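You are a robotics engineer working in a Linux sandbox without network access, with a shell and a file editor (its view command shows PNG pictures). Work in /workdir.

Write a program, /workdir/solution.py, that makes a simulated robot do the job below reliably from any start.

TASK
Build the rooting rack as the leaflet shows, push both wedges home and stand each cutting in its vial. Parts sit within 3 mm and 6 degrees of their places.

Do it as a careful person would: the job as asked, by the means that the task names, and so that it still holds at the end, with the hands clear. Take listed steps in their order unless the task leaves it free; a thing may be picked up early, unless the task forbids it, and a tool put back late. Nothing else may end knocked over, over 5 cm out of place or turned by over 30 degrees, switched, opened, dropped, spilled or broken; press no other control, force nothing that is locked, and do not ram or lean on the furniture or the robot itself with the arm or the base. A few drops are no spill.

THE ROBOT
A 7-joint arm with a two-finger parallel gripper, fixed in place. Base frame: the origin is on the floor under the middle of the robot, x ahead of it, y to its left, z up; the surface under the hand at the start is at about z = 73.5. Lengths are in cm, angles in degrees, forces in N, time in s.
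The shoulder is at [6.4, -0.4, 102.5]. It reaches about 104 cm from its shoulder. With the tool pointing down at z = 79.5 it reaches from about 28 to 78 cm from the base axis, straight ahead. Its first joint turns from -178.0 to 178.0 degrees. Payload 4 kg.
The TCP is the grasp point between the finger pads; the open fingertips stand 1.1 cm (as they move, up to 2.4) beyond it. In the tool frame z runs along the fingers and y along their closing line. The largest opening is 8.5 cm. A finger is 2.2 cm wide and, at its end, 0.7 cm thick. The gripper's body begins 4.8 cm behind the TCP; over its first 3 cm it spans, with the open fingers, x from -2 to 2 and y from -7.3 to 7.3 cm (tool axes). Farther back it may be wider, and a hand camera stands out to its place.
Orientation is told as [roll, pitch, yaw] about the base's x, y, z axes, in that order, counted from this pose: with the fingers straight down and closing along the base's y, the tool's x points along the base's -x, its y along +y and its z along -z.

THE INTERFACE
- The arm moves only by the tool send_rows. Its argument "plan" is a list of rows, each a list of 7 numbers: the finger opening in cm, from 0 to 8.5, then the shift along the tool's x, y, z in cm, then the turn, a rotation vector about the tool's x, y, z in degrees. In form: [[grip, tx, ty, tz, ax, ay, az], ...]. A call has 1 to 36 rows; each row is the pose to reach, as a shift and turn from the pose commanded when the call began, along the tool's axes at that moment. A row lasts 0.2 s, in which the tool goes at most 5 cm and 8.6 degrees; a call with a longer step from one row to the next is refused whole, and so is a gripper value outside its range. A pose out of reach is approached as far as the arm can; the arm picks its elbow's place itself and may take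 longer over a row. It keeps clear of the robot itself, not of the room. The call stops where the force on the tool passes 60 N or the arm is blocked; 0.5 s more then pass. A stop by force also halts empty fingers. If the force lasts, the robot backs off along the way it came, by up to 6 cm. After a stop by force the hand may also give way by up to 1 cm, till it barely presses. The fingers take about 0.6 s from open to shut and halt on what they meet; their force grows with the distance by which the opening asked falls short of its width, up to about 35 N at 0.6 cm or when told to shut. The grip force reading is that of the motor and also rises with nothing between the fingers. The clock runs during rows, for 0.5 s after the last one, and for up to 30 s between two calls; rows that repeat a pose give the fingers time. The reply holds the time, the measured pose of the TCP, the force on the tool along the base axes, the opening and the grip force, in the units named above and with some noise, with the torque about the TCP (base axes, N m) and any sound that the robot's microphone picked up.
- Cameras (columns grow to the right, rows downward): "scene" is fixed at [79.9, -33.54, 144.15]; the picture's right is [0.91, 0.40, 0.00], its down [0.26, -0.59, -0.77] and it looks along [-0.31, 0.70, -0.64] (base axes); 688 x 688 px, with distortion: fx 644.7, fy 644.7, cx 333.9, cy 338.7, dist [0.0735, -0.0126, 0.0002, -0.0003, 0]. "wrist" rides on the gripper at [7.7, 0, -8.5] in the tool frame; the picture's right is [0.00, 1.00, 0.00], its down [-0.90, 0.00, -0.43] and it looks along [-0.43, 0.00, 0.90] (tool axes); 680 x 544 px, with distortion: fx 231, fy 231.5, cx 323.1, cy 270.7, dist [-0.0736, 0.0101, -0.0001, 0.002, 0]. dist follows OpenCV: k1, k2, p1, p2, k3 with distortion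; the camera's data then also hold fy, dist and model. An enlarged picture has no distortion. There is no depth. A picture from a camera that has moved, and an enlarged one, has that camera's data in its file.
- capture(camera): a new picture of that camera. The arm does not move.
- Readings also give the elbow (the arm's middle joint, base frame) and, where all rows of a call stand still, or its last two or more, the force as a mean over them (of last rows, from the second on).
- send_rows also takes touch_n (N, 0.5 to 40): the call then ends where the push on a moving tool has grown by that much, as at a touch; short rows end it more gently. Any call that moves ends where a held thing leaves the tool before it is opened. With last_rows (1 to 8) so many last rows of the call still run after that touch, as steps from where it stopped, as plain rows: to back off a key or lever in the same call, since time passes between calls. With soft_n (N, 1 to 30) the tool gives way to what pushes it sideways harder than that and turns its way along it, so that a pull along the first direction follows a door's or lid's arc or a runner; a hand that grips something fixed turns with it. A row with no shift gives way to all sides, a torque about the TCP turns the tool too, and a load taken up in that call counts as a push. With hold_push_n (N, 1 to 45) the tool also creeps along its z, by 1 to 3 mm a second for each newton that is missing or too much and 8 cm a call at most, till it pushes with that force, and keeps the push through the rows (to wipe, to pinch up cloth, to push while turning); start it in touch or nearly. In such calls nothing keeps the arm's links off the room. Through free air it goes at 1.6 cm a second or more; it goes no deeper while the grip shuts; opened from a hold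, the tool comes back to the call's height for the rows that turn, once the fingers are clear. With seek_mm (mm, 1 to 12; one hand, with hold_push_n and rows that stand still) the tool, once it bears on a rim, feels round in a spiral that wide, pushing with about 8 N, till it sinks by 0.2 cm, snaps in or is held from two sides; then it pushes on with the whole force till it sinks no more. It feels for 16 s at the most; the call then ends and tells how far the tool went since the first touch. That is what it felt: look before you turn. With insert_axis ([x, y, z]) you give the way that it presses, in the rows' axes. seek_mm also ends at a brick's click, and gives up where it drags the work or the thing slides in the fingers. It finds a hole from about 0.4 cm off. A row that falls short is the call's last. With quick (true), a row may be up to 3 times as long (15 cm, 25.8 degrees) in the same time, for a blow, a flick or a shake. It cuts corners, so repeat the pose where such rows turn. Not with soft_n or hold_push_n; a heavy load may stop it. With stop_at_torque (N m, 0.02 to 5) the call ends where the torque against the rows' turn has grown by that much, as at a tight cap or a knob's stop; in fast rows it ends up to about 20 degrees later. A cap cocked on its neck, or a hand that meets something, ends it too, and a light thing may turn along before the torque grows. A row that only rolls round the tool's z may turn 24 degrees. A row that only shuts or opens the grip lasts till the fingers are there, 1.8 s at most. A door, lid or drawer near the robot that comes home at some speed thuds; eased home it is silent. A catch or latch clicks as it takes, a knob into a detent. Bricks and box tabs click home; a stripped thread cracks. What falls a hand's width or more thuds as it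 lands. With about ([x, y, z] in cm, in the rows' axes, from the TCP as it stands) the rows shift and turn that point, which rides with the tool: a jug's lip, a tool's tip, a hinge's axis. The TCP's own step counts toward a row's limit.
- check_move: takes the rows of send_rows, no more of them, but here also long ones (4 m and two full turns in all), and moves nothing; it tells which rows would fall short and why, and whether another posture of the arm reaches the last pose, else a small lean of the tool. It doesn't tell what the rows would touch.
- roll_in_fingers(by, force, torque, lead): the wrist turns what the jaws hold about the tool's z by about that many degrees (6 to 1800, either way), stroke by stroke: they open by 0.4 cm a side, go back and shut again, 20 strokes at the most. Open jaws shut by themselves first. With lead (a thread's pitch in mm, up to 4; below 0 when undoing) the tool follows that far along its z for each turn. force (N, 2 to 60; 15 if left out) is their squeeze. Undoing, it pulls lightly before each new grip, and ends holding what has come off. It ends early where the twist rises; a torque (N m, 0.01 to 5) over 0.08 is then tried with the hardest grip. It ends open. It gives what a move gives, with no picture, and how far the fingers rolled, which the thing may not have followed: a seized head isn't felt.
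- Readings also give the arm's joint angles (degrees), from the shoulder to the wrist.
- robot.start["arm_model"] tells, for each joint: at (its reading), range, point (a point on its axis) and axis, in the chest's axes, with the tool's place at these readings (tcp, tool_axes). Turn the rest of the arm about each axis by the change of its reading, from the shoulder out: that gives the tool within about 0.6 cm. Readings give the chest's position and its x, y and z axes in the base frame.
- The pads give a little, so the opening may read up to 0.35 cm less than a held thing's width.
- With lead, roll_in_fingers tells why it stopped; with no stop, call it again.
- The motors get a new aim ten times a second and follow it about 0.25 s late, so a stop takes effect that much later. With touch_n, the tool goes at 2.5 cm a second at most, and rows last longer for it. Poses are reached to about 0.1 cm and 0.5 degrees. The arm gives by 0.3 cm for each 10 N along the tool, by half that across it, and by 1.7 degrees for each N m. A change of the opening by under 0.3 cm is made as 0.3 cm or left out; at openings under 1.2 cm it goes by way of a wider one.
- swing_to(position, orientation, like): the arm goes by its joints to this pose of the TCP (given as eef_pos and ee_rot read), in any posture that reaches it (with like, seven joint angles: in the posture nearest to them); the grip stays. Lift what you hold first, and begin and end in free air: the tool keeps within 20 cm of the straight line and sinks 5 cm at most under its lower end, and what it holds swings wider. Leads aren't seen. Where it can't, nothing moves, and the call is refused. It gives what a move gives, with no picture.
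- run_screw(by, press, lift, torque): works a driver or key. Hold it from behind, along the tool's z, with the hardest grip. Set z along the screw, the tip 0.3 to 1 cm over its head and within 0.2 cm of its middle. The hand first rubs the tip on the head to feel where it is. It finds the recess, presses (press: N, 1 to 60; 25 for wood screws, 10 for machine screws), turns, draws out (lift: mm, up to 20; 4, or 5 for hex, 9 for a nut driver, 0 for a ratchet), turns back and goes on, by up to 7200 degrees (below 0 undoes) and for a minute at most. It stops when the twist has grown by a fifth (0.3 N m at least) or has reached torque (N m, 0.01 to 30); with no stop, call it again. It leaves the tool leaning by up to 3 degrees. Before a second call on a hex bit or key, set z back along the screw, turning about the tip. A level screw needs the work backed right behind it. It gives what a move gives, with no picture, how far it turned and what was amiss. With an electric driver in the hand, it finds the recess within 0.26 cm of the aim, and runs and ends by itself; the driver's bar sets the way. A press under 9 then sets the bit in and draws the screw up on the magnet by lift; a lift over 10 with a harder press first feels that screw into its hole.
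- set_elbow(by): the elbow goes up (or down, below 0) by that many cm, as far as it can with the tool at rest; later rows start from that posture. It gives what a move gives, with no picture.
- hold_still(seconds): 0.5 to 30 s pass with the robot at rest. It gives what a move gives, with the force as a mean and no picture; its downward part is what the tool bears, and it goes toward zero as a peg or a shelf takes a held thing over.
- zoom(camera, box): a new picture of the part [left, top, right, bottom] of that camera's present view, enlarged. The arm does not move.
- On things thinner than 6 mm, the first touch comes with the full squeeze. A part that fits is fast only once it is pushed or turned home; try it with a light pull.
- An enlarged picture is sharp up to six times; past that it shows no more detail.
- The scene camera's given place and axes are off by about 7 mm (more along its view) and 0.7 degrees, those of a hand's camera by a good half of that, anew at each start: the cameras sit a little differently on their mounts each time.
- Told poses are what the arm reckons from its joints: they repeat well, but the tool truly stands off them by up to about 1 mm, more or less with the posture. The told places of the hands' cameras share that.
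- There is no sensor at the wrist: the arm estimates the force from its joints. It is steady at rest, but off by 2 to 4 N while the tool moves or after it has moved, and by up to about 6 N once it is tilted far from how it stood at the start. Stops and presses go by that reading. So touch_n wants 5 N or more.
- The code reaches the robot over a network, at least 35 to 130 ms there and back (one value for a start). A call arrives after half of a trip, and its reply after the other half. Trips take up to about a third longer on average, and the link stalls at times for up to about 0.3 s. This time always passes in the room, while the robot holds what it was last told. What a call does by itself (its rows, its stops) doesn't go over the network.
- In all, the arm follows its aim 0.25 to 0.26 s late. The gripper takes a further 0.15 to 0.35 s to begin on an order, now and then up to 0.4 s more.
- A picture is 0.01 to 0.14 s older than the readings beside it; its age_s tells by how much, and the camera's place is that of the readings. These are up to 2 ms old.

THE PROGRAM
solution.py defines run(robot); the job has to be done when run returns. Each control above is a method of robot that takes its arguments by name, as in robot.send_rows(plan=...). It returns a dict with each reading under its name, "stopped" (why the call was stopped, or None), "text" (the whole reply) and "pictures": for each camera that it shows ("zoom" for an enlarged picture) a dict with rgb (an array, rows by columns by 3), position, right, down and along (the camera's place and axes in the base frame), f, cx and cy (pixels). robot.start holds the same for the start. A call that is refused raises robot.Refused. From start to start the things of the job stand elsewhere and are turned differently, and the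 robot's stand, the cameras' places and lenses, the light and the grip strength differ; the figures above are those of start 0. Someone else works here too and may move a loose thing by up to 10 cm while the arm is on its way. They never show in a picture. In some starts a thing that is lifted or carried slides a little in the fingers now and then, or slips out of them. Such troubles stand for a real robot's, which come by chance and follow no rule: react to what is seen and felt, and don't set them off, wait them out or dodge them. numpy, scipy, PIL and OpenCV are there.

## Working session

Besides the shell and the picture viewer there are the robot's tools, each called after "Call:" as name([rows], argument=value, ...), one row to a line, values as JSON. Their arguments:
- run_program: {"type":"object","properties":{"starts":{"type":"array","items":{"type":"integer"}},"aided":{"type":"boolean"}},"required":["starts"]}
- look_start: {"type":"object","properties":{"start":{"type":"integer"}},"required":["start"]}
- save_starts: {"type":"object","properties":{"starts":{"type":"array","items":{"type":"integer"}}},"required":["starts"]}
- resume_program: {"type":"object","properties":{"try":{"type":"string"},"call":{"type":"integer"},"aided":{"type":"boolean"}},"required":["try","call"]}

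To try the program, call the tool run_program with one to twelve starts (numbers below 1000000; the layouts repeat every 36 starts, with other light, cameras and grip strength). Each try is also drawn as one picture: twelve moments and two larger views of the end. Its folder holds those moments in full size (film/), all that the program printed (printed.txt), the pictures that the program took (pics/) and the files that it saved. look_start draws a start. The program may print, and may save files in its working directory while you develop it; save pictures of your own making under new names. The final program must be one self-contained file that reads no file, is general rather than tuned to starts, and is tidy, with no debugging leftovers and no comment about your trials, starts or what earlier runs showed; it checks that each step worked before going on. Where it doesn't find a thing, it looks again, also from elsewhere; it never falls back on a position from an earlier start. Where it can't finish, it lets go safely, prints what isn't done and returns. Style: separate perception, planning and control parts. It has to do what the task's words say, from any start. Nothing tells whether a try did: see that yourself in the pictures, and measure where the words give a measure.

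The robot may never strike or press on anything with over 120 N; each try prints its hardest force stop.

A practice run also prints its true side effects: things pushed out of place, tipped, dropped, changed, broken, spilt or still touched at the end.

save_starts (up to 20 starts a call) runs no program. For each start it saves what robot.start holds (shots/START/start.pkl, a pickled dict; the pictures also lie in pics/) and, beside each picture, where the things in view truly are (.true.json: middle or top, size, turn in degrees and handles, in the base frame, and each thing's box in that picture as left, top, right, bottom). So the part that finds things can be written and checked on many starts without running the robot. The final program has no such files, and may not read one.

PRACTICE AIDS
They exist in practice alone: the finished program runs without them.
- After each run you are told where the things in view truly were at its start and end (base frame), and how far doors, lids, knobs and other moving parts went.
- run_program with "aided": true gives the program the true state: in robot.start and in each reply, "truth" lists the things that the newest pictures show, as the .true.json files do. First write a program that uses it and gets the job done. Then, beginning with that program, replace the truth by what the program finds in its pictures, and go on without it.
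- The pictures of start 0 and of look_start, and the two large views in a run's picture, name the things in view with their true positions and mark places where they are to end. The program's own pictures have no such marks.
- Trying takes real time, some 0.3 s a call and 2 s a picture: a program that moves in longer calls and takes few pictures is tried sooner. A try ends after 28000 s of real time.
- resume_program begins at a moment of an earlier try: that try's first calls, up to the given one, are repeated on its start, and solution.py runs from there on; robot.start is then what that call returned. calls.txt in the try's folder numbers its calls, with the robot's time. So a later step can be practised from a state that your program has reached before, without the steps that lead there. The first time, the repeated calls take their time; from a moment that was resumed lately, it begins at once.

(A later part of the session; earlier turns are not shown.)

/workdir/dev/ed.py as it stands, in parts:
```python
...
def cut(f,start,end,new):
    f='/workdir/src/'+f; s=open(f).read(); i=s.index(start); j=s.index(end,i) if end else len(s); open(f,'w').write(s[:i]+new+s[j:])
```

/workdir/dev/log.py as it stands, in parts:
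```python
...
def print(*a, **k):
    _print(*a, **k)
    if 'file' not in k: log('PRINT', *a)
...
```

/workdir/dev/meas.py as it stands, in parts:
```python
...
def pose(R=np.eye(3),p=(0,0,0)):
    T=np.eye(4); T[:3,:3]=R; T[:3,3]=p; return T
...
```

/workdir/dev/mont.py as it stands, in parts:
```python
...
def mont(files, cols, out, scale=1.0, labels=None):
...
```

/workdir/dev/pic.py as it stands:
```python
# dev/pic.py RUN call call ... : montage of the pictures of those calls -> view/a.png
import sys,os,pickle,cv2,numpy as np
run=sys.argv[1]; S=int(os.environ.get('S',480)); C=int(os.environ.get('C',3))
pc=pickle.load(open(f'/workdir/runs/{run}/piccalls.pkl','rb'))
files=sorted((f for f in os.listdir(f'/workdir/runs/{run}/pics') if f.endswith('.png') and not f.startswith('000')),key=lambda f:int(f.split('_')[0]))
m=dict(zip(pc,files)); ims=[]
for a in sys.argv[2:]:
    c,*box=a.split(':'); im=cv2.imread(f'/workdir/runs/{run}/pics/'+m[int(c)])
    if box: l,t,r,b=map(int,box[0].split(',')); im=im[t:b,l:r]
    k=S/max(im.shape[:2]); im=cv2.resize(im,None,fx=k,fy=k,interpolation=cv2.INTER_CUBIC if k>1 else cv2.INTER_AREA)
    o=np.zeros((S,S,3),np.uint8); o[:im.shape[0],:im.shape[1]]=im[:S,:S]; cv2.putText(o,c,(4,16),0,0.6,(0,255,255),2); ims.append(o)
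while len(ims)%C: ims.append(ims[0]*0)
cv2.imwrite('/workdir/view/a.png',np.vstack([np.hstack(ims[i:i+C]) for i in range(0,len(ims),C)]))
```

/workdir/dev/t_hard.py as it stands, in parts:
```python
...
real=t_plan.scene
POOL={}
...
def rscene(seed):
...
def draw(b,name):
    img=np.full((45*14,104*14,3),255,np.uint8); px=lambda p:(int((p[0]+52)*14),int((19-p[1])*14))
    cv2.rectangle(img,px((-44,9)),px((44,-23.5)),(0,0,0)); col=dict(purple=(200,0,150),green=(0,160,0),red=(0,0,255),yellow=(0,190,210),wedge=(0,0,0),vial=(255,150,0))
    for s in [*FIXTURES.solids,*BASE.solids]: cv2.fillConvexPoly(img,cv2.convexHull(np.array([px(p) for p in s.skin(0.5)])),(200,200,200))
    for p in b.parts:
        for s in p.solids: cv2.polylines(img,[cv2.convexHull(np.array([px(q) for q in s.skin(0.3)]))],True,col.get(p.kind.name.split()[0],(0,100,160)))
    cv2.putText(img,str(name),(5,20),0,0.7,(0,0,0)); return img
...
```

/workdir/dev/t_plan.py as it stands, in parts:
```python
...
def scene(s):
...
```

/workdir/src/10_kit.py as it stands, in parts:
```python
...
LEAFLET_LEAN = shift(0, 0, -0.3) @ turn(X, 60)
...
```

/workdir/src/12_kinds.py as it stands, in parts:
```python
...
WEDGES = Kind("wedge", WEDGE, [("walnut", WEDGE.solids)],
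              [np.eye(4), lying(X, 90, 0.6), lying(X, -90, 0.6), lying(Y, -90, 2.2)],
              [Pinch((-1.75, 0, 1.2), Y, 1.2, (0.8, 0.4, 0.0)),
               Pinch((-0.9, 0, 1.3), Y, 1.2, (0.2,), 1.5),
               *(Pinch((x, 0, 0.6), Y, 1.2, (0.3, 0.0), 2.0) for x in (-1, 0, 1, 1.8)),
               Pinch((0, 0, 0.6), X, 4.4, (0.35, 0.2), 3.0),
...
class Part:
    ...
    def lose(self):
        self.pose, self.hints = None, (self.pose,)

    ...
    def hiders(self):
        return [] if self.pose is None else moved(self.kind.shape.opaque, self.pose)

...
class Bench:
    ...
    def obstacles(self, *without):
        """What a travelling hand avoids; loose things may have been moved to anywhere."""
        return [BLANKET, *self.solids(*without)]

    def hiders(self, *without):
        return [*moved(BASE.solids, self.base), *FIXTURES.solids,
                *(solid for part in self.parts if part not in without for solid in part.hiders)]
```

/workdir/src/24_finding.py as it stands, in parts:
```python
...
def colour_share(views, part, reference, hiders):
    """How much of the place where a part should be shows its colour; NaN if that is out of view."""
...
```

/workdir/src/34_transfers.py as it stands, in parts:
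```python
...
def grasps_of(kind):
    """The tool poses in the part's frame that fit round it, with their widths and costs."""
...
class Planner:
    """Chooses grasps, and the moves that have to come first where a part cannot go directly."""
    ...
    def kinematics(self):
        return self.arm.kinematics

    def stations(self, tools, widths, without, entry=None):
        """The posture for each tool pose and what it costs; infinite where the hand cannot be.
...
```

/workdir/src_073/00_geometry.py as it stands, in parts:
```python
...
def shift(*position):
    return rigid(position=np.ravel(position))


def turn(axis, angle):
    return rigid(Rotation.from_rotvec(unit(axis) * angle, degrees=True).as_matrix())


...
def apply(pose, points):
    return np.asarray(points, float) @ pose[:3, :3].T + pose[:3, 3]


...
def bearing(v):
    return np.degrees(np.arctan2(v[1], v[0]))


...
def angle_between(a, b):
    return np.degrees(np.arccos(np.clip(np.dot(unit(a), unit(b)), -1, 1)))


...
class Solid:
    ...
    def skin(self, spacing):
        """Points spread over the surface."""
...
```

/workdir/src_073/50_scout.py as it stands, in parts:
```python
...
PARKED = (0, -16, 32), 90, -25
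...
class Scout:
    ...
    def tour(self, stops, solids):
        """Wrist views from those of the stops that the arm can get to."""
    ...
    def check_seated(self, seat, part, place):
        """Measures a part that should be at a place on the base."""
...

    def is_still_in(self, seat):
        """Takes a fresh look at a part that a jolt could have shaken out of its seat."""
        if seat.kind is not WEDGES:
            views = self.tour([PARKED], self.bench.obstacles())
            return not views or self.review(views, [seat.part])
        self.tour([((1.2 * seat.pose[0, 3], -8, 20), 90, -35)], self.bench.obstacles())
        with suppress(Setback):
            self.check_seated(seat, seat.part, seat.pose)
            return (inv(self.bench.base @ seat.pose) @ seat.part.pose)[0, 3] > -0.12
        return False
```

Call:
run_program(starts=[28,31,3268,3271,3304,3307], aided=false)

```text
start 28: the program ran to its end; ended at 1074 s after 796 calls; force stops 0; side effects: none; picture: runs/076_start28/film.png
truly, at the start (base frame, cm): side cheek middle [27.3, 57.0, 79.6], turned -45.0 degrees; locking wedge middle [3.8, 50.0, 75.4], turned -39.0 degrees; side cheek middle [59.1, 25.2, 79.6], turned -45.0 degrees; locking wedge middle [18.8, 46.9, 75.4], turned -64.0 degrees; top rail middle [29.8, 27.7, 76.1], turned -45.0 degrees; rooting vial middle [21.6, 70.9, 79.9], turned -100.0 degrees; tradescantia cutting middle [65.6, 15.6, 75.8], turned -4.0 degrees; rooting vial middle [20.1, 55.4, 79.9], turned -13.0 degrees; pothos cutting middle [44.4, 24.9, 75.8], turned -151.0 degrees; rooting vial middle [10.9, 63.9, 79.9], turned 45.0 degrees; coleus cutting middle [56.2, 2.2, 75.9], turned -42.0 degrees; rooting vial middle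 [12.7, 39.0, 79.9], turned -121.0 degrees; philodendron cutting middle [58.0, 0.2, 75.8], turned 131.0 degrees; slate sign middle [20.3, 65.5, 76.8], turned -45.0 degrees; work board middle [37.1, 34.9, 76.6], turned -45.0 degrees; rooting rack base middle [42.2, 40.1, 75.4], turned -45.0 degrees
truly, at the end (base frame, cm): side cheek middle [32.4, 49.8, 80.2], turned -45.0 degrees; locking wedge middle [52.1, 30.1, 84.4], turned 135.0 degrees; side cheek middle [52.0, 30.3, 80.2], turned -45.0 degrees; locking wedge middle [32.3, 50.0, 84.4], turned -45.0 degrees; top rail middle [42.2, 40.1, 82.9], turned -45.0 degrees; rooting vial middle [44.4, 37.8, 80.7], turned -100.0 degrees; tradescantia cutting middle [35.4, 46.9, 87.8], turned 84.0 degrees; rooting vial middle [35.4, 46.9, 80.7], turned -42.0 degrees; pothos cutting middle [40.1, 42.4, 87.7], turned -134.0 degrees; rooting vial middle [49.0, 33.2, 80.7], turned -45.0 degrees; coleus cutting middle [44.5, 37.8, 87.7], turned -146.0 degrees; rooting vial middle [40.0, 42.4, 80.7], turned -121.0 degrees; philodendron cutting middle [49.0, 33.3, 87.8], turned -141.0 degrees; slate sign middle [39.7, 37.6, 77.2], turned -45.0 degrees; work board middle [37.1, 34.9, 76.6], turned -45.0 degrees; rooting rack base middle [42.2, 40.1, 75.4], turned -45.0 degrees
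purple cutting: the purple cutting has slid in the fingers
Not done: nothing
calls 796 real 1800 t 1074.3

start 31: the program ran to its end; ended at 913 s after 690 calls; force stops 0; side effects: none; picture: runs/076_start31/film.png
truly, at the start (base frame, cm): side cheek middle [20.3, 57.0, 79.6], turned -45.0 degrees; locking wedge middle [15.1, 28.5, 75.4], turned 128.0 degrees; side cheek middle [52.1, 25.2, 79.6], turned -45.0 degrees; locking wedge middle [36.2, 24.8, 75.4], turned 135.0 degrees; top rail middle [22.7, 27.7, 76.1], turned -45.0 degrees; rooting vial middle [24.3, 35.7, 79.9], turned -134.0 degrees; tradescantia cutting middle [65.3, 21.8, 75.7], turned 75.0 degrees; rooting vial middle [4.7, 52.6, 79.9], turned -18.0 degrees; pothos cutting middle [54.1, 19.7, 75.8], turned 148.0 degrees; rooting vial middle [12.5, 84.9, 74.9], turned -44.0 degrees; coleus cutting middle [46.4, 18.2, 81.3], turned -45.0 degrees; rooting vial middle [6.6, 72.6, 79.9], turned 81.0 degrees; philodendron cutting middle [48.4, -1.4, 75.8], turned -20.0 degrees; slate sign middle [13.2, 65.5, 76.8], turned -45.0 degrees; rooting rack base middle [35.1, 40.1, 75.4], turned -45.0 degrees; work board middle [30.0, 34.9, 76.6], turned -45.0 degrees
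truly, at the end (base frame, cm): side cheek middle [25.4, 49.9, 80.2], turned -45.0 degrees; locking wedge middle [25.2, 50.0, 84.4], turned -45.0 degrees; side cheek middle [44.9, 30.4, 80.2], turned -45.0 degrees; locking wedge middle [45.0, 30.2, 84.4], turned 135.0 degrees; top rail middle [35.1, 40.1, 82.9], turned -45.0 degrees; rooting vial middle [28.3, 46.9, 80.7], turned -119.0 degrees; tradescantia cutting middle [28.3, 46.9, 87.8], turned 48.0 degrees; rooting vial middle [32.8, 42.4, 80.7], turned -18.0 degrees; pothos cutting middle [32.8, 42.4, 87.7], turned -133.0 degrees; rooting vial middle [42.0, 33.3, 80.7], turned -104.0 degrees; coleus cutting middle [37.4, 37.9, 87.7], turned -45.0 degrees; rooting vial middle [37.4, 37.8, 80.7], turned 81.0 degrees; philodendron cutting middle [42.0, 33.4, 87.8], turned -143.0 degrees; slate sign middle [32.6, 37.6, 77.2], turned -45.0 degrees; work board middle [30.0, 34.9, 76.6], turned -45.0 degrees; rooting rack base middle [35.1, 40.1, 75.4], turned -45.0 degrees
Not done: nothing
calls 688 real 1643 t 912.5

start 3268: the program ran to its end; ended at 1571 s after 1041 calls; force stops 0; side effects: none; picture: runs/076_start3268/film.png
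truly, at the start (base frame, cm): side cheek middle [27.3, 57.0, 79.6], turned -45.0 degrees; locking wedge middle [3.8, 50.0, 75.4], turned -39.0 degrees; side cheek middle [59.1, 25.2, 79.6], turned -45.0 degrees; locking wedge middle [18.8, 46.9, 75.4], turned -64.0 degrees; top rail middle [29.8, 27.7, 76.1], turned -45.0 degrees; rooting vial middle [21.6, 70.9, 79.9], turned -100.0 degrees; tradescantia cutting middle [65.6, 15.6, 75.8], turned -4.0 degrees; rooting vial middle [20.1, 55.4, 79.9], turned -13.0 degrees; pothos cutting middle [44.4, 24.9, 75.8], turned -151.0 degrees; rooting vial middle [10.9, 63.9, 79.9], turned 45.0 degrees; coleus cutting middle [56.2, 2.2, 75.9], turned -42.0 degrees; rooting vial middle [12.7, 39.0, 79.9], turned -121.0 degrees; philodendron cutting middle [58.0, 0.2, 75.8], turned 131.0 degrees; slate sign middle [20.3, 65.5, 76.8], turned -45.0 degrees
truly, at the end (base frame, cm): side cheek middle [32.4, 49.8, 80.2], turned -45.0 degrees; locking wedge middle [52.0, 30.1, 84.4], turned 135.0 degrees; side cheek middle [51.9, 30.3, 80.2], turned -45.0 degrees; locking wedge middle [32.2, 50.0, 84.4], turned -45.0 degrees; top rail middle [42.1, 40.1, 82.9], turned -45.0 degrees; rooting vial middle [44.4, 37.8, 80.7], turned -104.0 degrees; tradescantia cutting middle [35.4, 46.8, 87.8], turned 84.0 degrees; rooting vial middle [35.3, 46.9, 80.7], turned -43.0 degrees; pothos cutting middle [39.9, 42.5, 87.7], turned -134.0 degrees; rooting vial middle [48.9, 33.3, 80.7], turned -41.0 degrees; coleus cutting middle [44.4, 37.8, 87.7], turned -153.0 degrees; rooting vial middle [39.9, 42.4, 80.7], turned -121.0 degrees; philodendron cutting middle [48.9, 33.4, 87.8], turned -141.0 degrees; slate sign middle [39.7, 37.6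, 77.2], turned -45.0 degrees; work board middle [37.1, 34.9, 76.6], turned -45.0 degrees; rooting rack base middle [42.2, 40.1, 75.4], turned -45.0 degrees
left cheek: the cheek has slid in the fingers
right wedge: the wedge lies otherwise than it seemed
right wedge: the wedge is not where it was
vial 1: the vial does not sit in its place
vial 4: the vial does not sit in its place
green cutting: it has worked loose
green cutting: it has worked loose
green cutting: it has worked loose
green cutting: it has worked loose
green cutting: it has worked loose
Giving up: the parts will not stay in.
Not done: green cutting
calls 1041 real 2307 t 1570.8

start 3271: the program ran to its end; ended at 1054 s after 759 calls; force stops 0; side effects: none; picture: runs/076_start3271/film.png
truly, at the start (base frame, cm): side cheek middle [20.3, 57.0, 79.6], turned -45.0 degrees; locking wedge middle [15.1, 28.5, 75.4], turned 128.0 degrees; side cheek middle [52.1, 25.2, 79.6], turned -45.0 degrees; locking wedge middle [36.2, 24.8, 75.4], turned 135.0 degrees; top rail middle [22.7, 27.7, 76.1], turned -45.0 degrees; rooting vial middle [24.3, 35.7, 79.9], turned -134.0 degrees; tradescantia cutting middle [65.3, 21.8, 75.7], turned 75.0 degrees; rooting vial middle [4.7, 52.6, 79.9], turned -18.0 degrees; pothos cutting middle [54.1, 19.7, 75.8], turned 148.0 degrees; rooting vial middle [12.5, 84.9, 74.9], turned -44.0 degrees; coleus cutting middle [46.4, 18.2, 81.3], turned -45.0 degrees; rooting vial middle [6.6, 72.6, 79.9], turned 81.0 degrees; philodendron cutting middle [48.4, -1.4, 75.8], turned -20.0 degrees; slate sign middle [13.2, 65.5, 76.8], turned -45.0 degrees; work board middle [30.0, 34.9, 76.6], turned -45.0 degrees; rooting rack base middle [35.1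, 40.1, 75.4], turned -45.0 degrees
truly, at the end (base frame, cm): side cheek middle [25.4, 49.8, 80.2], turned -45.0 degrees; locking wedge middle [25.2, 50.0, 84.4], turned -45.0 degrees; side cheek middle [44.9, 30.3, 80.2], turned -45.0 degrees; locking wedge middle [45.1, 30.1, 84.4], turned 135.0 degrees; top rail middle [35.1, 40.1, 82.9], turned -45.0 degrees; rooting vial middle [28.3, 46.9, 80.7], turned -118.0 degrees; tradescantia cutting middle [28.3, 46.8, 87.8], turned 48.0 degrees; rooting vial middle [32.8, 42.3, 80.7], turned -18.0 degrees; pothos cutting middle [32.8, 42.3, 87.7], turned -135.0 degrees; rooting vial middle [42.0, 33.3, 80.7], turned -104.0 degrees; coleus cutting middle [37.4, 37.8, 87.7], turned -44.0 degrees; rooting vial middle [37.4, 37.9, 80.7], turned 81.0 degrees; philodendron cutting middle [42.0, 33.3, 87.8], turned -141.0 degrees; slate sign middle [32.7, 37.6, 77.2], turned -45.0 degrees; work board middle [30.0, 34.9, 76.6], turned -45.0 degrees; rooting rack base middle [35.1, 40.1, 75.4], turned -45.0 degrees
vial 1: it slipped out of the fingers
vial 2: the vial is not where it was
red cutting: the arm was stopped in row 2: the held thing left the tool; the commanded pose is now the measured one
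Not done: nothing
calls 759 real 1826 t 1054.3

start 3304: the program ran to its end; ended at 925 s after 706 calls; force stops 0; side effects: none; picture: runs/076_start3304/film.png
truly, at the start (base frame, cm): side cheek middle [27.3, 57.0, 79.6], turned -45.0 degrees; locking wedge middle [3.8, 50.0, 75.4], turned -39.0 degrees; side cheek middle [59.1, 25.2, 79.6], turned -45.0 degrees; locking wedge middle [18.8, 46.9, 75.4], turned -64.0 degrees; top rail middle [29.8, 27.7, 76.1], turned -45.0 degrees; rooting vial middle [21.6, 70.9, 79.9], turned -100.0 degrees; tradescantia cutting middle [65.6, 15.6, 75.8], turned -4.0 degrees; rooting vial middle [20.1, 55.4, 79.9], turned -13.0 degrees; pothos cutting middle [44.4, 24.9, 75.8], turned -151.0 degrees; rooting vial middle [10.9, 63.9, 79.9], turned 45.0 degrees; coleus cutting middle [56.2, 2.2, 75.9], turned -42.0 degrees; rooting vial middle [12.7, 39.0, 79.9], turned -121.0 degrees; philodendron cutting middle [58.0, 0.2, 75.8], turned 131.0 degrees; slate sign middle [20.3, 65.5, 76.8], turned -45.0 degrees; work board middle [37.1, 34.9, 76.6], turned -45.0 degrees; rooting rack base middle [42.2, 40.1, 75.4], turned -45.0 degrees
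truly, at the end (base frame, cm): side cheek middle [32.5, 49.8, 80.2], turned -45.0 degrees; locking wedge middle [52.1, 30.1, 84.4], turned 135.0 degrees; side cheek middle [51.9, 30.3, 80.2], turned -45.0 degrees; locking wedge middle [32.3, 50.0, 84.4], turned -45.0 degrees; top rail middle [42.2, 40.1, 82.9], turned -45.0 degrees; rooting vial middle [44.5, 37.7, 80.7], turned -100.0 degrees; tradescantia cutting middle [35.5, 46.8, 87.8], turned 83.0 degrees; rooting vial middle [35.5, 46.9, 80.7], turned -42.0 degrees; pothos cutting middle [40.0, 42.4, 87.7], turned -134.0 degrees; rooting vial middle [49.0, 33.3, 80.7], turned -45.0 degrees; coleus cutting middle [44.5, 37.8, 87.7], turned -146.0 degrees; rooting vial middle [40.0, 42.4, 80.7], turned -121.0 degrees; philodendron cutting middle [49.0, 33.3, 87.8], turned -142.0 degrees; slate sign middle [39.7, 37.6, 77.2], turned -45.0 degrees; work board middle [37.1, 34.9, 76.6], turned -45.0 degrees; rooting rack base middle [42.2, 40.1, 75.4], turned -45.0 degrees
Not done: nothing
calls 706 real 1637 t 924.6

start 3307: the program ran to its end; ended at 977 s after 715 calls; force stops 0; side effects: none; picture: runs/076_start3307/film.png
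truly, at the start (base frame, cm): side cheek middle [20.3, 57.0, 79.6], turned -45.0 degrees; locking wedge middle [15.1, 28.5, 75.4], turned 128.0 degrees; side cheek middle [52.1, 25.2, 79.6], turned -45.0 degrees; locking wedge middle [36.2, 24.8, 75.4], turned 135.0 degrees; top rail middle [22.7, 27.7, 76.1], turned -45.0 degrees; rooting vial middle [24.3, 35.7, 79.9], turned -134.0 degrees; tradescantia cutting middle [65.3, 21.8, 75.7], turned 75.0 degrees; rooting vial middle [4.7, 52.6, 79.9], turned -18.0 degrees; pothos cutting middle [54.1, 19.7, 75.8], turned 148.0 degrees; rooting vial middle [12.5, 84.9, 74.9], turned -44.0 degrees; coleus cutting middle [46.4, 18.2, 81.3], turned -45.0 degrees; rooting vial middle [6.6, 72.6, 79.9], turned 81.0 degrees; philodendron cutting middle [48.4, -1.4, 75.8], turned -20.0 degrees; slate sign middle [13.2, 65.5, 76.8], turned -45.0 degrees; work board middle [30.0, 34.9, 76.6], turned -45.0 degrees; rooting rack base middle [35.1, 40.1, 75.4], turned -45.0 degrees
truly, at the end (base frame, cm): side cheek middle [25.3, 49.9, 80.2], turned -45.0 degrees; locking wedge middle [25.2, 50.0, 84.4], turned -45.0 degrees; side cheek middle [44.9, 30.4, 80.2], turned -45.0 degrees; locking wedge middle [45.0, 30.2, 84.4], turned 135.0 degrees; top rail middle [35.1, 40.1, 82.9], turned -45.0 degrees; rooting vial middle [28.3, 46.9, 80.7], turned -150.0 degrees; tradescantia cutting middle [28.4, 46.9, 87.8], turned 48.0 degrees; rooting vial middle [32.8, 42.4, 80.7], turned -18.0 degrees; pothos cutting middle [32.9, 42.4, 87.7], turned -134.0 degrees; rooting vial middle [41.9, 33.3, 80.7], turned -88.0 degrees; coleus cutting middle [37.4, 37.9, 87.7], turned -45.0 degrees; rooting vial middle [37.4, 37.9, 80.7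], turned 81.0 degrees; philodendron cutting middle [41.9, 33.4, 87.8], turned -143.0 degrees; slate sign middle [32.6, 37.6, 77.2], turned -45.0 degrees; work board middle [30.0, 34.9, 76.6], turned -45.0 degrees; rooting rack base middle [35.1, 40.1, 75.4], turned -45.0 degrees
vial 3: the vial is not where it was
Not done: nothing
calls 712 real 1754 t 976.8
```

```bash
cd /workdir; grep -n -E "share review|PRINT|found|askew|STEP" runs/076_start3268/log.txt | tail -48 | cut -c1-150 | head -32; echo; grep -h "share review" runs/076_start{28,31,3271,3304,3307}/log.txt runs/073_*/log.txt | awk '{print $4,$6}' | tail -0; for d in runs/076_* runs/073_*; do echo $d $(grep "share review" $d/log.txt | tail -4 | awk '{print $6}'); done; cat exp/h0.txt exp/h1.txt | wc -l;  cat exp/h0.txt exp/h1.txt | grep -E "\*\*|BRUSH"
```

```text
1003:#585  share review yellow cutting nan
1051:#624 STEP purple cutting real 1567
1052:#624 STEP green cutting real 1567
1081:#650 STEP green cutting real 1637
1132:#689 STEP green cutting real 1718
1133:#689 STEP red cutting real 1718
1142:#694  share review yellow cutting 0.95
1161:#713 STEP red cutting real 1794
1170:#718  share review yellow cutting nan
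1212:#751 STEP red cutting real 1862
1213:#751 STEP yellow cutting real 1862
1265:#791 STEP yellow cutting real 1930
1302:#814  share review purple cutting 0.17
1305:#817  share review green cutting 0.09
1306:#817 PRINT green cutting: it has worked loose
1309:#820  share review red cutting 0.28
1312:#823  share review yellow cutting 0.66
1313:#823 STEP green cutting real 1968
1327:#845  found green cutting (array([-15.75,   8.41,   4.76]), array([-0.12, -0.36,  0.93])) 0.21
1365:#867  share review purple cutting 0.17
1368:#870  share review green cutting 0.08
1369:#870 PRINT green cutting: it has worked loose
1372:#873  share review red cutting 0.2
1375:#876  share review yellow cutting 0.65
1376:#876 STEP green cutting real 2054
1393:#901  found green cutting (array([5.55, 2.52, 5.51]), array([-0.17, -0.04,  0.98])) 0.3
1430:#922  share review purple cutting 0.21
1433:#925  share review green cutting 0.06
1434:#925 PRINT green cutting: it has worked loose
1437:#928  share review red cutting 0.23
1440:#931  share review yellow cutting 0.63
1441:#931 STEP green cutting real 2144

runs/076_start28 0.22 0.17 0.41 0.79
runs/076_start31 0.38 0.15 0.83 0.73
runs/076_start3268 0.19 0.06 0.18 0.68
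runs/076_start3271 0.48 0.22 0.83 0.72
runs/076_start3304 0.19 0.17 0.24 0.84
runs/076_start3307 0.42 0.16 0.81 0.7
runs/073_start2889 0.34 0.27 0.36 0.56
runs/073_start2917 0.27 0.27 0.32 0.66
runs/073_start2955 0.3 0.34 0.34 0.57
runs/073_start3000 0.22 0.16 0.33 0.52
runs/073_start3042 0.2 0.28 0.19 0.55
runs/073_start3080 0.26 0.33 0.27 0.51
runs/073_start3117 0.3 0.29 0.19 0.66
runs/073_start3154 0.37 0.28 0.27 0.56
runs/073_start3193 0.31 0.21 0.32 0.57
runs/073_start3228 0.21 0.18 0.26 0.55
88
103 **FAIL** green cutting
135 T27 [wed 4.4 40,-14] BRUSH0.3 [gre 2.45 16,-15] [red 2.9 -40,-11] (r4 0s) 69
136 **FAIL** right wedge
162 BRUSH0.9 T26 [pur 2.9 -5,-10] [gre 2.9 -5,-10] 54
164 <nudge wed [-5.2 -1. ]> [wed 1.2 -1,-14] BRUSH0.9 [pur 2.9 -5,-10] [gre 2.45 -5,-10] UP30 (r4 0s) 76
169 [via 2.8 14,-14] T26 [via 2.8 30,-0] <nudge wed [-5.1  1.3]> BRUSH0.3 [pur 2.45 -38,-5] UP30 [red 2.9 -37,-6] (r4 0s) 107
173 [pur 2.45 -9,-10] BRUSH0.3 [gre 2.45 12,-15] [red 2.9 18,-19] 55
186 [via 2.8 -16,-10] BRUSH0.3 T67 [pur 2.45 -16,-15] UP30 UP30 T45 [yel 2.45 11,-12] 182
187 [via 2.8 16,-14] BRUSH0.3 <nudge pur [ 3.8 -0.3]> T26 [pur 2.9 -12,-13] BRUSH0.3 <nudge gre [1.9 1.4]> <nudge gre [0.9 2.1]> [gre 2.9 -12,-13] [red 2.9 -11,-12] [yel 2.45 -11,-12] 171
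188 (out1) T126 [via 2.8 -20,-14] [pur 2.9 -16,-15] [gre 2.45 -11,-12] BRUSH0.3 [red 2.45 -11,-12] [yel 2.9 -12,-13] 223
199 T27 [via 2.8 40,-14] T25 [wed 1.2 -40,-14] BRUSH0.9 T28 [pur 2.45 34,1] UP30 UP30 [yel 2.45 34,1] 110
203 [via 2.8 28,-12] BRUSH0.3 [pur 2.45 -5,-10] UP30 [red 2.9 -12,-13] (r4 0s) 55
```

```bash
cd /workdir; sed -n 1285,1365p runs/076_start3268/log.txt | cut -c1-150 | grep -v -E "swing|send_" ; S=600 python3 dev/pic.py 076_start3268 817:200,100,460,300 868:200,100,460,300 870:200,100,460,300
```

```text
#810  fit follow_rack rack [807, 808, 810] [ 0.07 -0.02  0.    0.    0.    0.11] s0.66 at [-0.07 -0.01  0.  ]
#810  fit follow_rack rack [807, 808, 810] [ 0.07 -0.02  0.    0.    0.    0.11] s0.66 at [-0.07 -0.01  0.  ]
#810  fit at_rack rack [807] [-0.06  0.01 -0.   -0.   -0.    0.  ] s0.70 at [-0.06 -0.01  0.  ]
#810  fit at_rack rack [808] [-0.07 -0.02 -0.   -0.   -0.    0.  ] s0.61 at [-0.07  0.02  0.01]
#810  fit at_rack rack [810] [-0.04 -0.03 -0.    0.   -0.   -0.  ] s0.62 at [-0.04 -0.01  0.02]
#810  fit check_seated WEDGE [807, 808, 810] [-0.01  0.02  0.   -0.    0.01 -0.01] s0.62 at [14.01 -0.02  9.  ]
#810  fit check_seated WEDGE [807, 808, 810] [-0.04  0.05  0.07 -0.02 -0.01 -0.14] s0.69 at [14.04 -0.05  9.07]
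#810  fit check_seated WEDGE [807, 808, 810] [ 0.76  0.05  0.07 -0.08  0.05 -0.11] s0.61 at [14.04 -0.05  9.07]
#810  fit check_seated WEDGE [807, 808, 810] [-0.2   0.03  0.07 -0.09 -0.34  0.53] s0.34 at [15.8  -0.03  9.07]
#810  fit check_seated WEDGE [807, 808, 810] [-0.17  0.02  0.07 -1.04  0.12  0.26] s0.30 at [16.57 -0.02  9.07]
#810  share bears_out wedge 0.82
#810 SEATED right wedge [0.09 0.14]
#814  share review purple cutting 0.17
#817  share review green cutting 0.09
#817 PRINT green cutting: it has worked loose
#820  share review red cutting 0.28
#823  share review yellow cutting 0.66
#823 STEP green cutting real 1968
#845  found green cutting (array([-15.75,   8.41,   4.76]), array([-0.12, -0.36,  0.93])) 0.21
#845  fit near CUTTING [826, 829, 831, 833] [-0.08 -0.04 -0.01  0.77  0.13  0.  ] s0.70 at [-3.24  0.08 11.79]
#845  share near green cutting 0.45
#854  fit follow_rack rack [851, 852, 854] [-0.05  0.01  0.    0.    0.   -0.07] s0.62 at [-0.05 -0.01  0.  ]
#854  fit follow_rack rack [851, 852, 854] [-0.05  0.01  0.    0.    0.   -0.06] s0.62 at [-0.05 -0.01  0.  ]
#854  fit at_rack rack [851] [-0.07  0.    0.   -0.   -0.   -0.  ] s0.69 at [-0.07  0.   -0.  ]
#854  fit at_rack rack [852] [-0.05 -0.01  0.   -0.    0.   -0.  ] s0.63 at [-0.05  0.01  0.  ]
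#854  fit at_rack rack [854] [-0.06 -0.05 -0.    0.    0.    0.  ] s0.58 at [-0.06 -0.03  0.05]
#854  fit check_seated WEDGE [851, 852, 854] [-0.02 -0.   -0.02 -0.01 -0.   -0.03] s0.66 at [-14.02  -0.     8.98]
#854  fit check_seated WEDGE [851, 852, 854] [-0.03  0.01 -0.06 -0.59 -0.9  -0.4 ] s0.73 at [-14.03   0.01   8.94]
#854  fit check_seated WEDGE [851, 852, 854] [ 0.77 -0.   -0.05 -0.75 -1.   -0.59] s0.67 at [-14.03  -0.     8.95]
#854  fit check_seated WEDGE [851, 852, 854] [-0.21  0.04 -0.08  0.16 -0.24 -0.16] s0.32 at [-15.81   0.04   8.92]
#854  fit check_seated WEDGE [851, 852, 854] [ 0.59  0.42 -0.09 -0.01 -0.34  0.56] s0.33 at [-15.81   0.42   8.91]
#854  share bears_out wedge 0.49
#854 SEATED left wedge [0.07 1.14]
#863  fit follow_rack rack [860, 861, 863] [ 0.07 -0.    0.    0.    0.    0.09] s0.66 at [-0.07 -0.02  0.  ]
#863  fit follow_rack rack [860, 861, 863] [ 0.07 -0.    0.    0.    0.    0.09] s0.65 at [-0.07 -0.02  0.  ]
#863  fit at_rack rack [860] [-0.08  0.03 -0.    0.    0.   -0.  ] s0.70 at [-0.08 -0.03 -0.  ]
#863  fit at_rack rack [861] [-0.07  0.01  0.   -0.   -0.    0.  ] s0.61 at [-0.07 -0.01  0.  ]
#863  fit at_rack rack [863] [-0.04 -0.03 -0.    0.   -0.   -0.  ] s0.62 at [-0.04 -0.01  0.02]
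#863  fit check_seated WEDGE [860, 861, 863] [-0.02  0.02  0.   -0.01  0.01 -0.01] s0.65 at [14.02 -0.02  9.  ]
#863  fit check_seated WEDGE [860, 861, 863] [-0.04  0.05  0.07 -0.05 -0.08 -0.07] s0.73 at [14.04 -0.05  9.07]
#863  fit check_seated WEDGE [860, 861, 863] [ 0.76  0.05  0.07 -0.14 -0.04 -0.06] s0.64 at [14.04 -0.05  9.07]
#863  fit check_seated WEDGE [860, 861, 863] [-0.2   0.02  0.07  0.03 -0.34  0.52] s0.33 at [15.8  -0.02  9.07]
#863  fit check_seated WEDGE [860, 861, 863] [ 0.59  0.02  0.07 -0.21 -0.12  0.54] s0.32 at [15.81 -0.02  9.07]
#863  share bears_out wedge 0.84
#863 SEATED right wedge [0.1  0.12]
#867  share review purple cutting 0.17Traceback (most recent call last):
  File "/workdir/dev/pic.py", line 8, in <module>
    c,*box=a.split(':'); im=cv2.imread(f'/workdir/runs/{run}/pics/'+m[int(c)])
                                                                    ~^^^^^^^^
KeyError: 868
```

View /workdir/view/a.png

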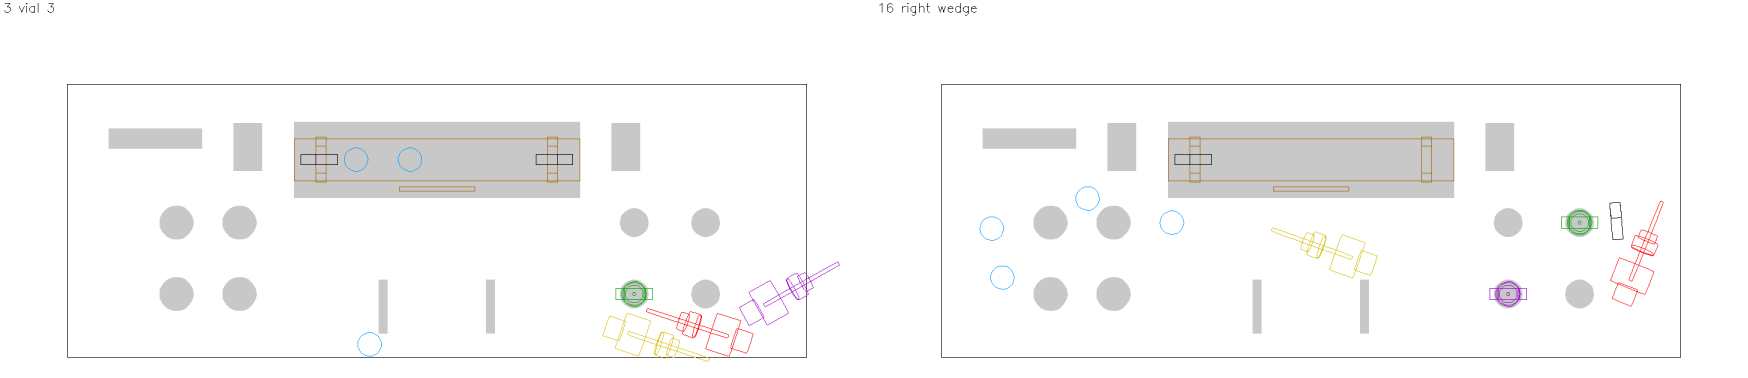

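```bash
cd /workdir; S=600 python3 dev/pic.py 076_start3268 817:200,100,460,300 870:200,100,460,300 826
```

```text
(no output)
```

View /workdir/view/a.png

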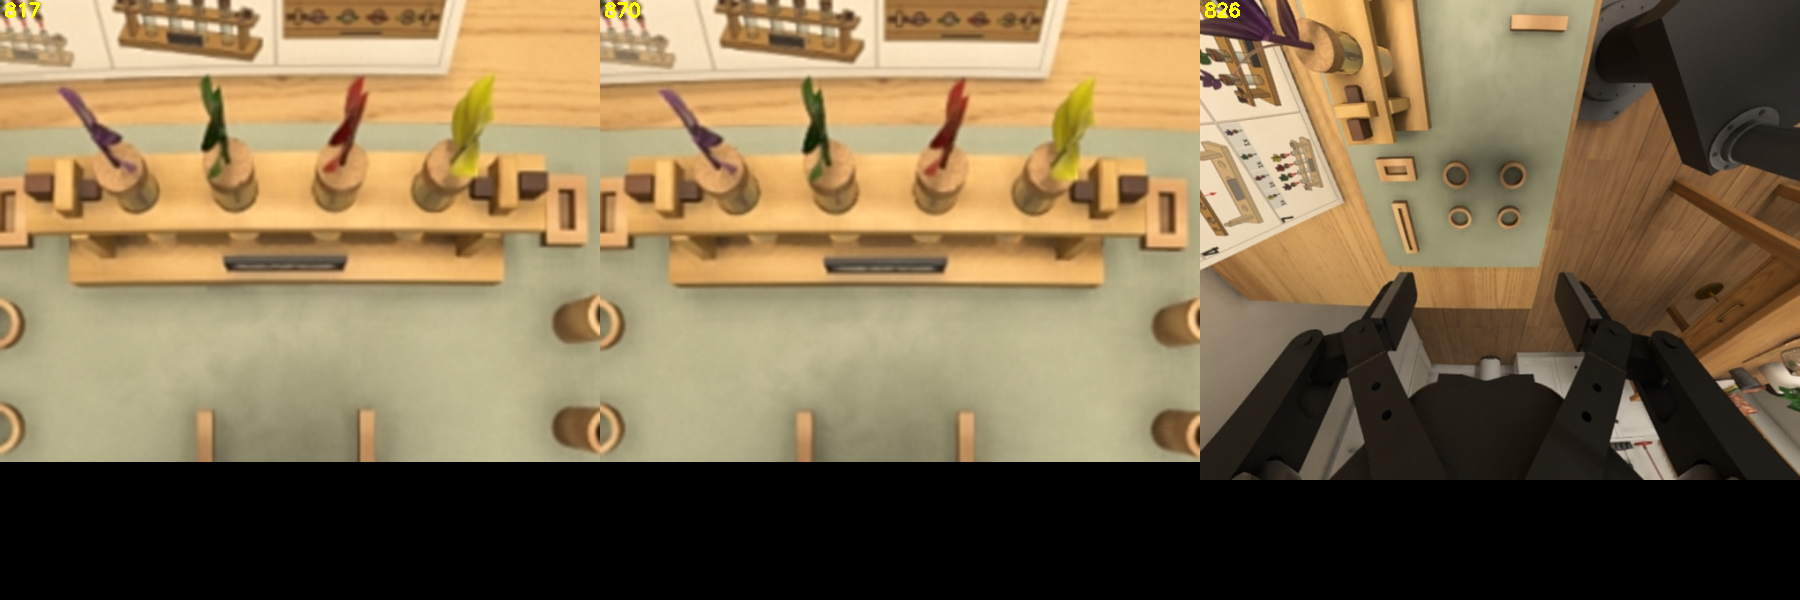

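```bash
cd /workdir; python3 - <<'E'
import sys
sys.path.insert(0,'/workdir/dev')
from ed import *
cut('50_scout.py','    def is_still_in','','''    def is_still_in(self, seat):
        """Takes a fresh look at a part that a jolt could have shaken out of its seat."""
        bench, part = self.bench, seat.part
        if seat.kind is WEDGES:
            self.tour([((1.2 * seat.pose[0, 3], -8, 20), 90, -35)], bench.obstacles())
            with suppress(Setback):
                self.check_seated(seat, part, seat.pose)
                return (inv(bench.base @ seat.pose) @ part.pose)[0, 3] > -0.12
            return False
        for aside in 0, -15, 15:  # leaves hardly show edge on
            views = self.tour([(PARKED[0] + aside * X, *PARKED[1:])], bench.obstacles())
            if not (views and colour_share(views, part, bench.reference, bench.hiders(part)) < 0.1):
                return True
        part.lose()
        return False


''')
E
dev/build.sh; cat exp/h0.txt exp/h1.txt | wc -l; cat exp/h0.txt exp/h1.txt | grep -E "\*\*" ; cat > dev/t_y.py <<'E'
from t_hard import *
ims=[cv2.imread(f'view/f{s}.png') for s in (103,136)]+[draw(rscene(s)[1],s) for s in (162,164,199,187)]
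mont([i[100:,700:] for i in ims],3,'view/a.png',0.7,[103,136,162,164,199,187])
E
dev/py dev/t_y.py; dev/py dev/t_x.py 103 136
```

```text
88
103 **FAIL** green cutting
136 **FAIL** right wedge
103 green cutting shoulder [-10.23 -63.69  28.06] leaflet [-3.  14.  -0.3]
[37.77  5.57  1.55] [0.79 0.62 0.  ] [ 0.61 -0.78 -0.1 ] dist 84.26906416390815
 w 2.9 room [1. 1. 1. 1.] n room 49 tilts [4, 6, 14, 15, 16, 20, 24, 26, 34, 36, 44, 54, 64] ik 0 feasible 0
 w 2.45 room [1. 1. 1. 1.] n room 14 tilts [6, 12] ik 0 feasible 0
 pushes [(4.2, [2.1, -0.9]), (4.8, [3.5, -1.4]), (5.6, [4.9, -2.0]), (3.6, [2.3, 0.3]), (4.7, [3.8, 0.5]), (3.6, [1.8, 1.4]), (3.4, [0.9, 2.1])]
136 right wedge shoulder [  8.28 -58.75  28.08] leaflet [-3.  14.  -0.3]
[-33.93   9.95  -0.3 ] [ 0.89 -0.45  0.  ] [-0.45 -0.89  0.  ] dist 80.63511696638916
 w 2.0 room [0.   0.   0.12 0.12] n room 0 tilts [] ik 0 feasible 0
 w 4.4 room [0. 0. 0. 0.] n room 0 tilts [] ik 0 feasible 0
 pushes []
```

View /workdir/view/a.png

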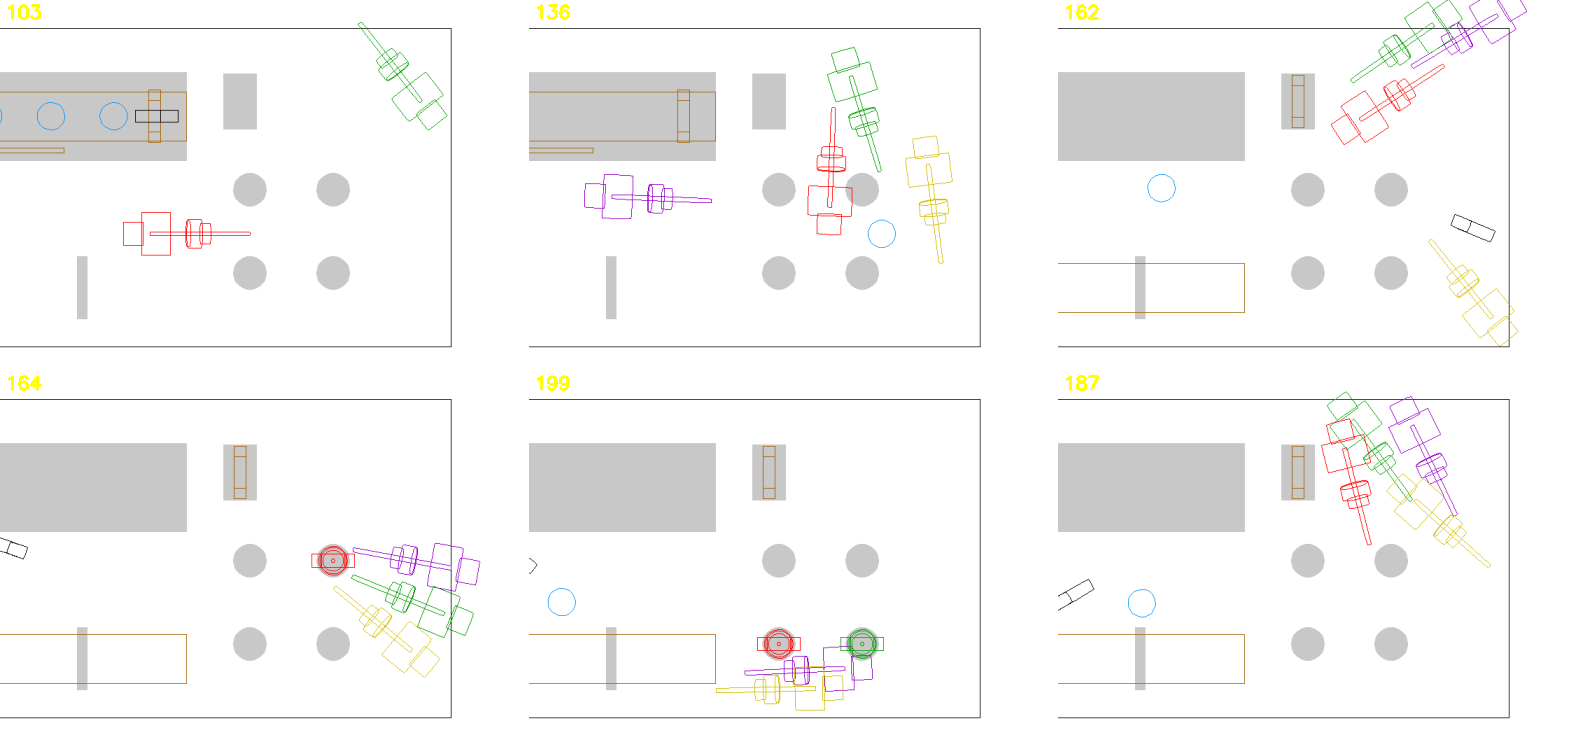

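```bash
cd /workdir; ps aux | grep t_hard | head -3; tail -2 exp/h0.txt exp/h1.txt; cat > dev/t_y.py <<'E'
from t_plan import *
rows=[]
for s in range(36):
    arm,b=scene(s); sh=arm.kinematics.shoulder
    for p in b.parts[4:]:
        if p.pose is not None:
            m=apply(p.pose,1.4*Z if p.kind.is_soft else p.kind.shape.skin.mean(0)); rows.append((round(norm((m-sh)[:2]),1),s,p.kind.name,m.round(0).tolist(),sh[:2].round(0).tolist(), round(norm((arm.board@np.r_[m,1])[:2]),1)))
rows.sort(reverse=True)
for r in rows[:14]: print(r)
print('nearest',rows[-5:])
print(sorted({tuple(scene(s)[0].kinematics.shoulder[:2].round(0).tolist()) for s in range(36)}))
E
dev/py dev/t_y.py
```

```text
agent    30190  0.0  0.0   4320  2700 ?        S    02:32   0:00 grep t_hard
(np.float64(88.6), 0, 'vial', [-40.0, 16.0, 1.0], [-2.0, -64.0], np.float64(90.6))
(np.float64(85.6), 31, 'vial', [-48.0, 16.0, 1.0], [8.0, -49.0], np.float64(85.8))
(np.float64(83.0), 33, 'vial', [-41.0, 5.0, 6.0], [19.0, -52.0], np.float64(86.9))
(np.float64(82.6), 26, 'vial', [-40.0, 16.0, 1.0], [3.0, -54.0], np.float64(83.7))
(np.float64(80.5), 19, 'purple cutting', [35.0, 3.0, 1.0], [-10.0, -64.0], np.float64(82.3))
(np.float64(78.8), 5, 'vial', [-42.0, -0.0, 6.0], [3.0, -64.0], np.float64(79.5))
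(np.float64(78.6), 20, 'yellow cutting', [28.0, 6.0, 1.0], [-7.0, -64.0], np.float64(84.0))
(np.float64(77.8), 22, 'vial', [-31.0, 6.0, 6.0], [3.0, -64.0], np.float64(79.9))
(np.float64(77.7), 21, 'vial', [-31.0, 16.0, 1.0], [3.0, -54.0], np.float64(79.6))
(np.float64(77.2), 33, 'vial', [-42.0, -4.0, 6.0], [19.0, -52.0], np.float64(80.6))
(np.float64(77.2), 29, 'vial', [-36.0, 7.0, 6.0], [-7.0, -64.0], np.float64(79.4))
(np.float64(76.6), 29, 'vial', [-41.0, 4.0, 6.0], [-7.0, -64.0], np.float64(78.3))
(np.float64(75.6), 12, 'vial', [-22.0, 8.0, 6.0], [3.0, -64.0], np.float64(78.5))
(np.float64(75.3), 29, 'red cutting', [34.0, -1.0, 1.0], [-7.0, -64.0], np.float64(81.3))
nearest [(np.float64(32.3), 27, 'green cutting', [31.0, -20.0, 1.0], [18.0, -49.0], np.float64(37.6)), (np.float64(31.5), 14, 'green cutting', [-7.0, -23.0, 1.0], [-2.0, -54.0], np.float64(35.0)), (np.float64(30.0), 31, 'wedge', [-5.0, -22.0, 1.0], [8.0, -49.0], np.float64(32.0)), (np.float64(28.4), 4, 'wedge', [-20.0, -20.0, 1.0], [-11.0, -47.0], np.float64(33.8)), (np.float64(28.0), 1, 'vial', [-28.0, -22.0, 6.0], [-16.0, -48.0], np.float64(33.0))]
[(-16.0, -48.0), (-12.0, -59.0), (-12.0, -49.0), (-11.0, -57.0), (-11.0, -47.0), (-10.0, -64.0), (-10.0, -59.0), (-7.0, -64.0), (-7.0, -59.0), (-7.0, -54.0), (-6.0, -53.0), (-3.0, -49.0), (-2.0, -64.0), (-2.0, -59.0), (-2.0, -58.0), (-2.0, -54.0), (-1.0, -52.0), (3.0, -64.0), (3.0, -54.0), (8.0, -59.0), (8.0, -54.0), (8.0, -49.0), (18.0, -49.0), (19.0, -52.0)]tail: option used in invalid context -- 2
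```

```bash
cd /workdir; pkill -f t_hard; cat exp/h0.txt exp/h1.txt | wc -l; cat exp/h0.txt exp/h1.txt | grep -E "\*\*"; cat > dev/t_reach.py <<'E'
from t_hard import *
stands={}
for s in range(36):
    arm,b=real(s); stands[s]=(arm,b)
res={}
for s,(arm,b) in list(stands.items())[int(sys.argv[1])::2]:
    P=Planner(arm,b); sh=arm.kinematics.shoulder
    for p in b.parts[:4]: p.pose=None
    for p in b.parts[4:]: p.pose=None
    b.leaflet=shift(5,25,0)@LEAFLET_LEAN
    for name,p in (('wedge',b.parts[4]),('vial',b.parts[6]),('cutting',b.parts[10])):
        G,W,C=grasps_of(p.kind)
        for T in POOL[name]:
            if p.kind.is_soft: c=T[:3,3]; T=shift(*c[:2],0)@turn(Z,bearing(T[:3,2])-bearing(p.kind.rests[0][:3,2]))@p.kind.rests[0]
            d=norm((apply(T,1.4*Z if p.kind.is_soft else p.kind.shape.skin.mean(0))-sh)[:2]); key=name+('-lying' if name=='vial' and T[2,2]<0.5 else '')
            ok=True
            if d>72 or d<30:
                ok=np.isfinite(P.stations(T@G,W,[p])[1]).any()
            res.setdefault(key,[]).append((ok,round(float(d)),s,T[:2,3].round(0).tolist(),round(angle_between(T[:3,0 if name=='wedge' else 2],(T[:3,3]-sh)*(1,1,0)))))
for k,v in res.items():
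    bad=[x[1:] for x in v if not x[0]]; print(k,len(v),len(bad),sorted(bad)[:40:2])
E
export OMP_NUM_THREADS=1; (dev/py dev/t_reach.py 0 & dev/py dev/t_reach.py 1; wait)
```

```text
92
103 **FAIL** green cutting
136 **FAIL** right wedge
205 **FAIL** green cutting
wedge 1296 7 [(79, 12, [-34.0, 6.0], 71), (80, 20, [26.0, 8.0], 88), (83, 0, [-36.0, 12.0], 113), (85, 22, [-36.0, 12.0], 116)]
vial 2448 0 []
vial-lying 144 0 []
cutting 2574 2 [(73, 20, [30.0, -3.0], 60)]
wedge 1296 10 [(79, 19, [-36.0, 12.0], 108), (79, 29, [26.0, 8.0], 88), (80, 19, [26.0, 8.0], 90), (81, 29, [-36.0, 12.0], 110), (84, 33, [-36.0, 12.0], 130)]
vial 2448 0 []
vial-lying 144 3 [(90, 33, [-40.0, 11.0], 45), (95, 33, [-48.0, 21.0], 139)]
cutting 2574 12 [(72, 19, [36.0, -9.0], 40), (73, 19, [31.0, -4.0], 67), (74, 19, [30.0, -3.0], 57), (74, 19, [35.0, -5.0], 115), (75, 29, [31.0, -1.0], 37), (76, 19, [36.0, -2.0], 137)]
```

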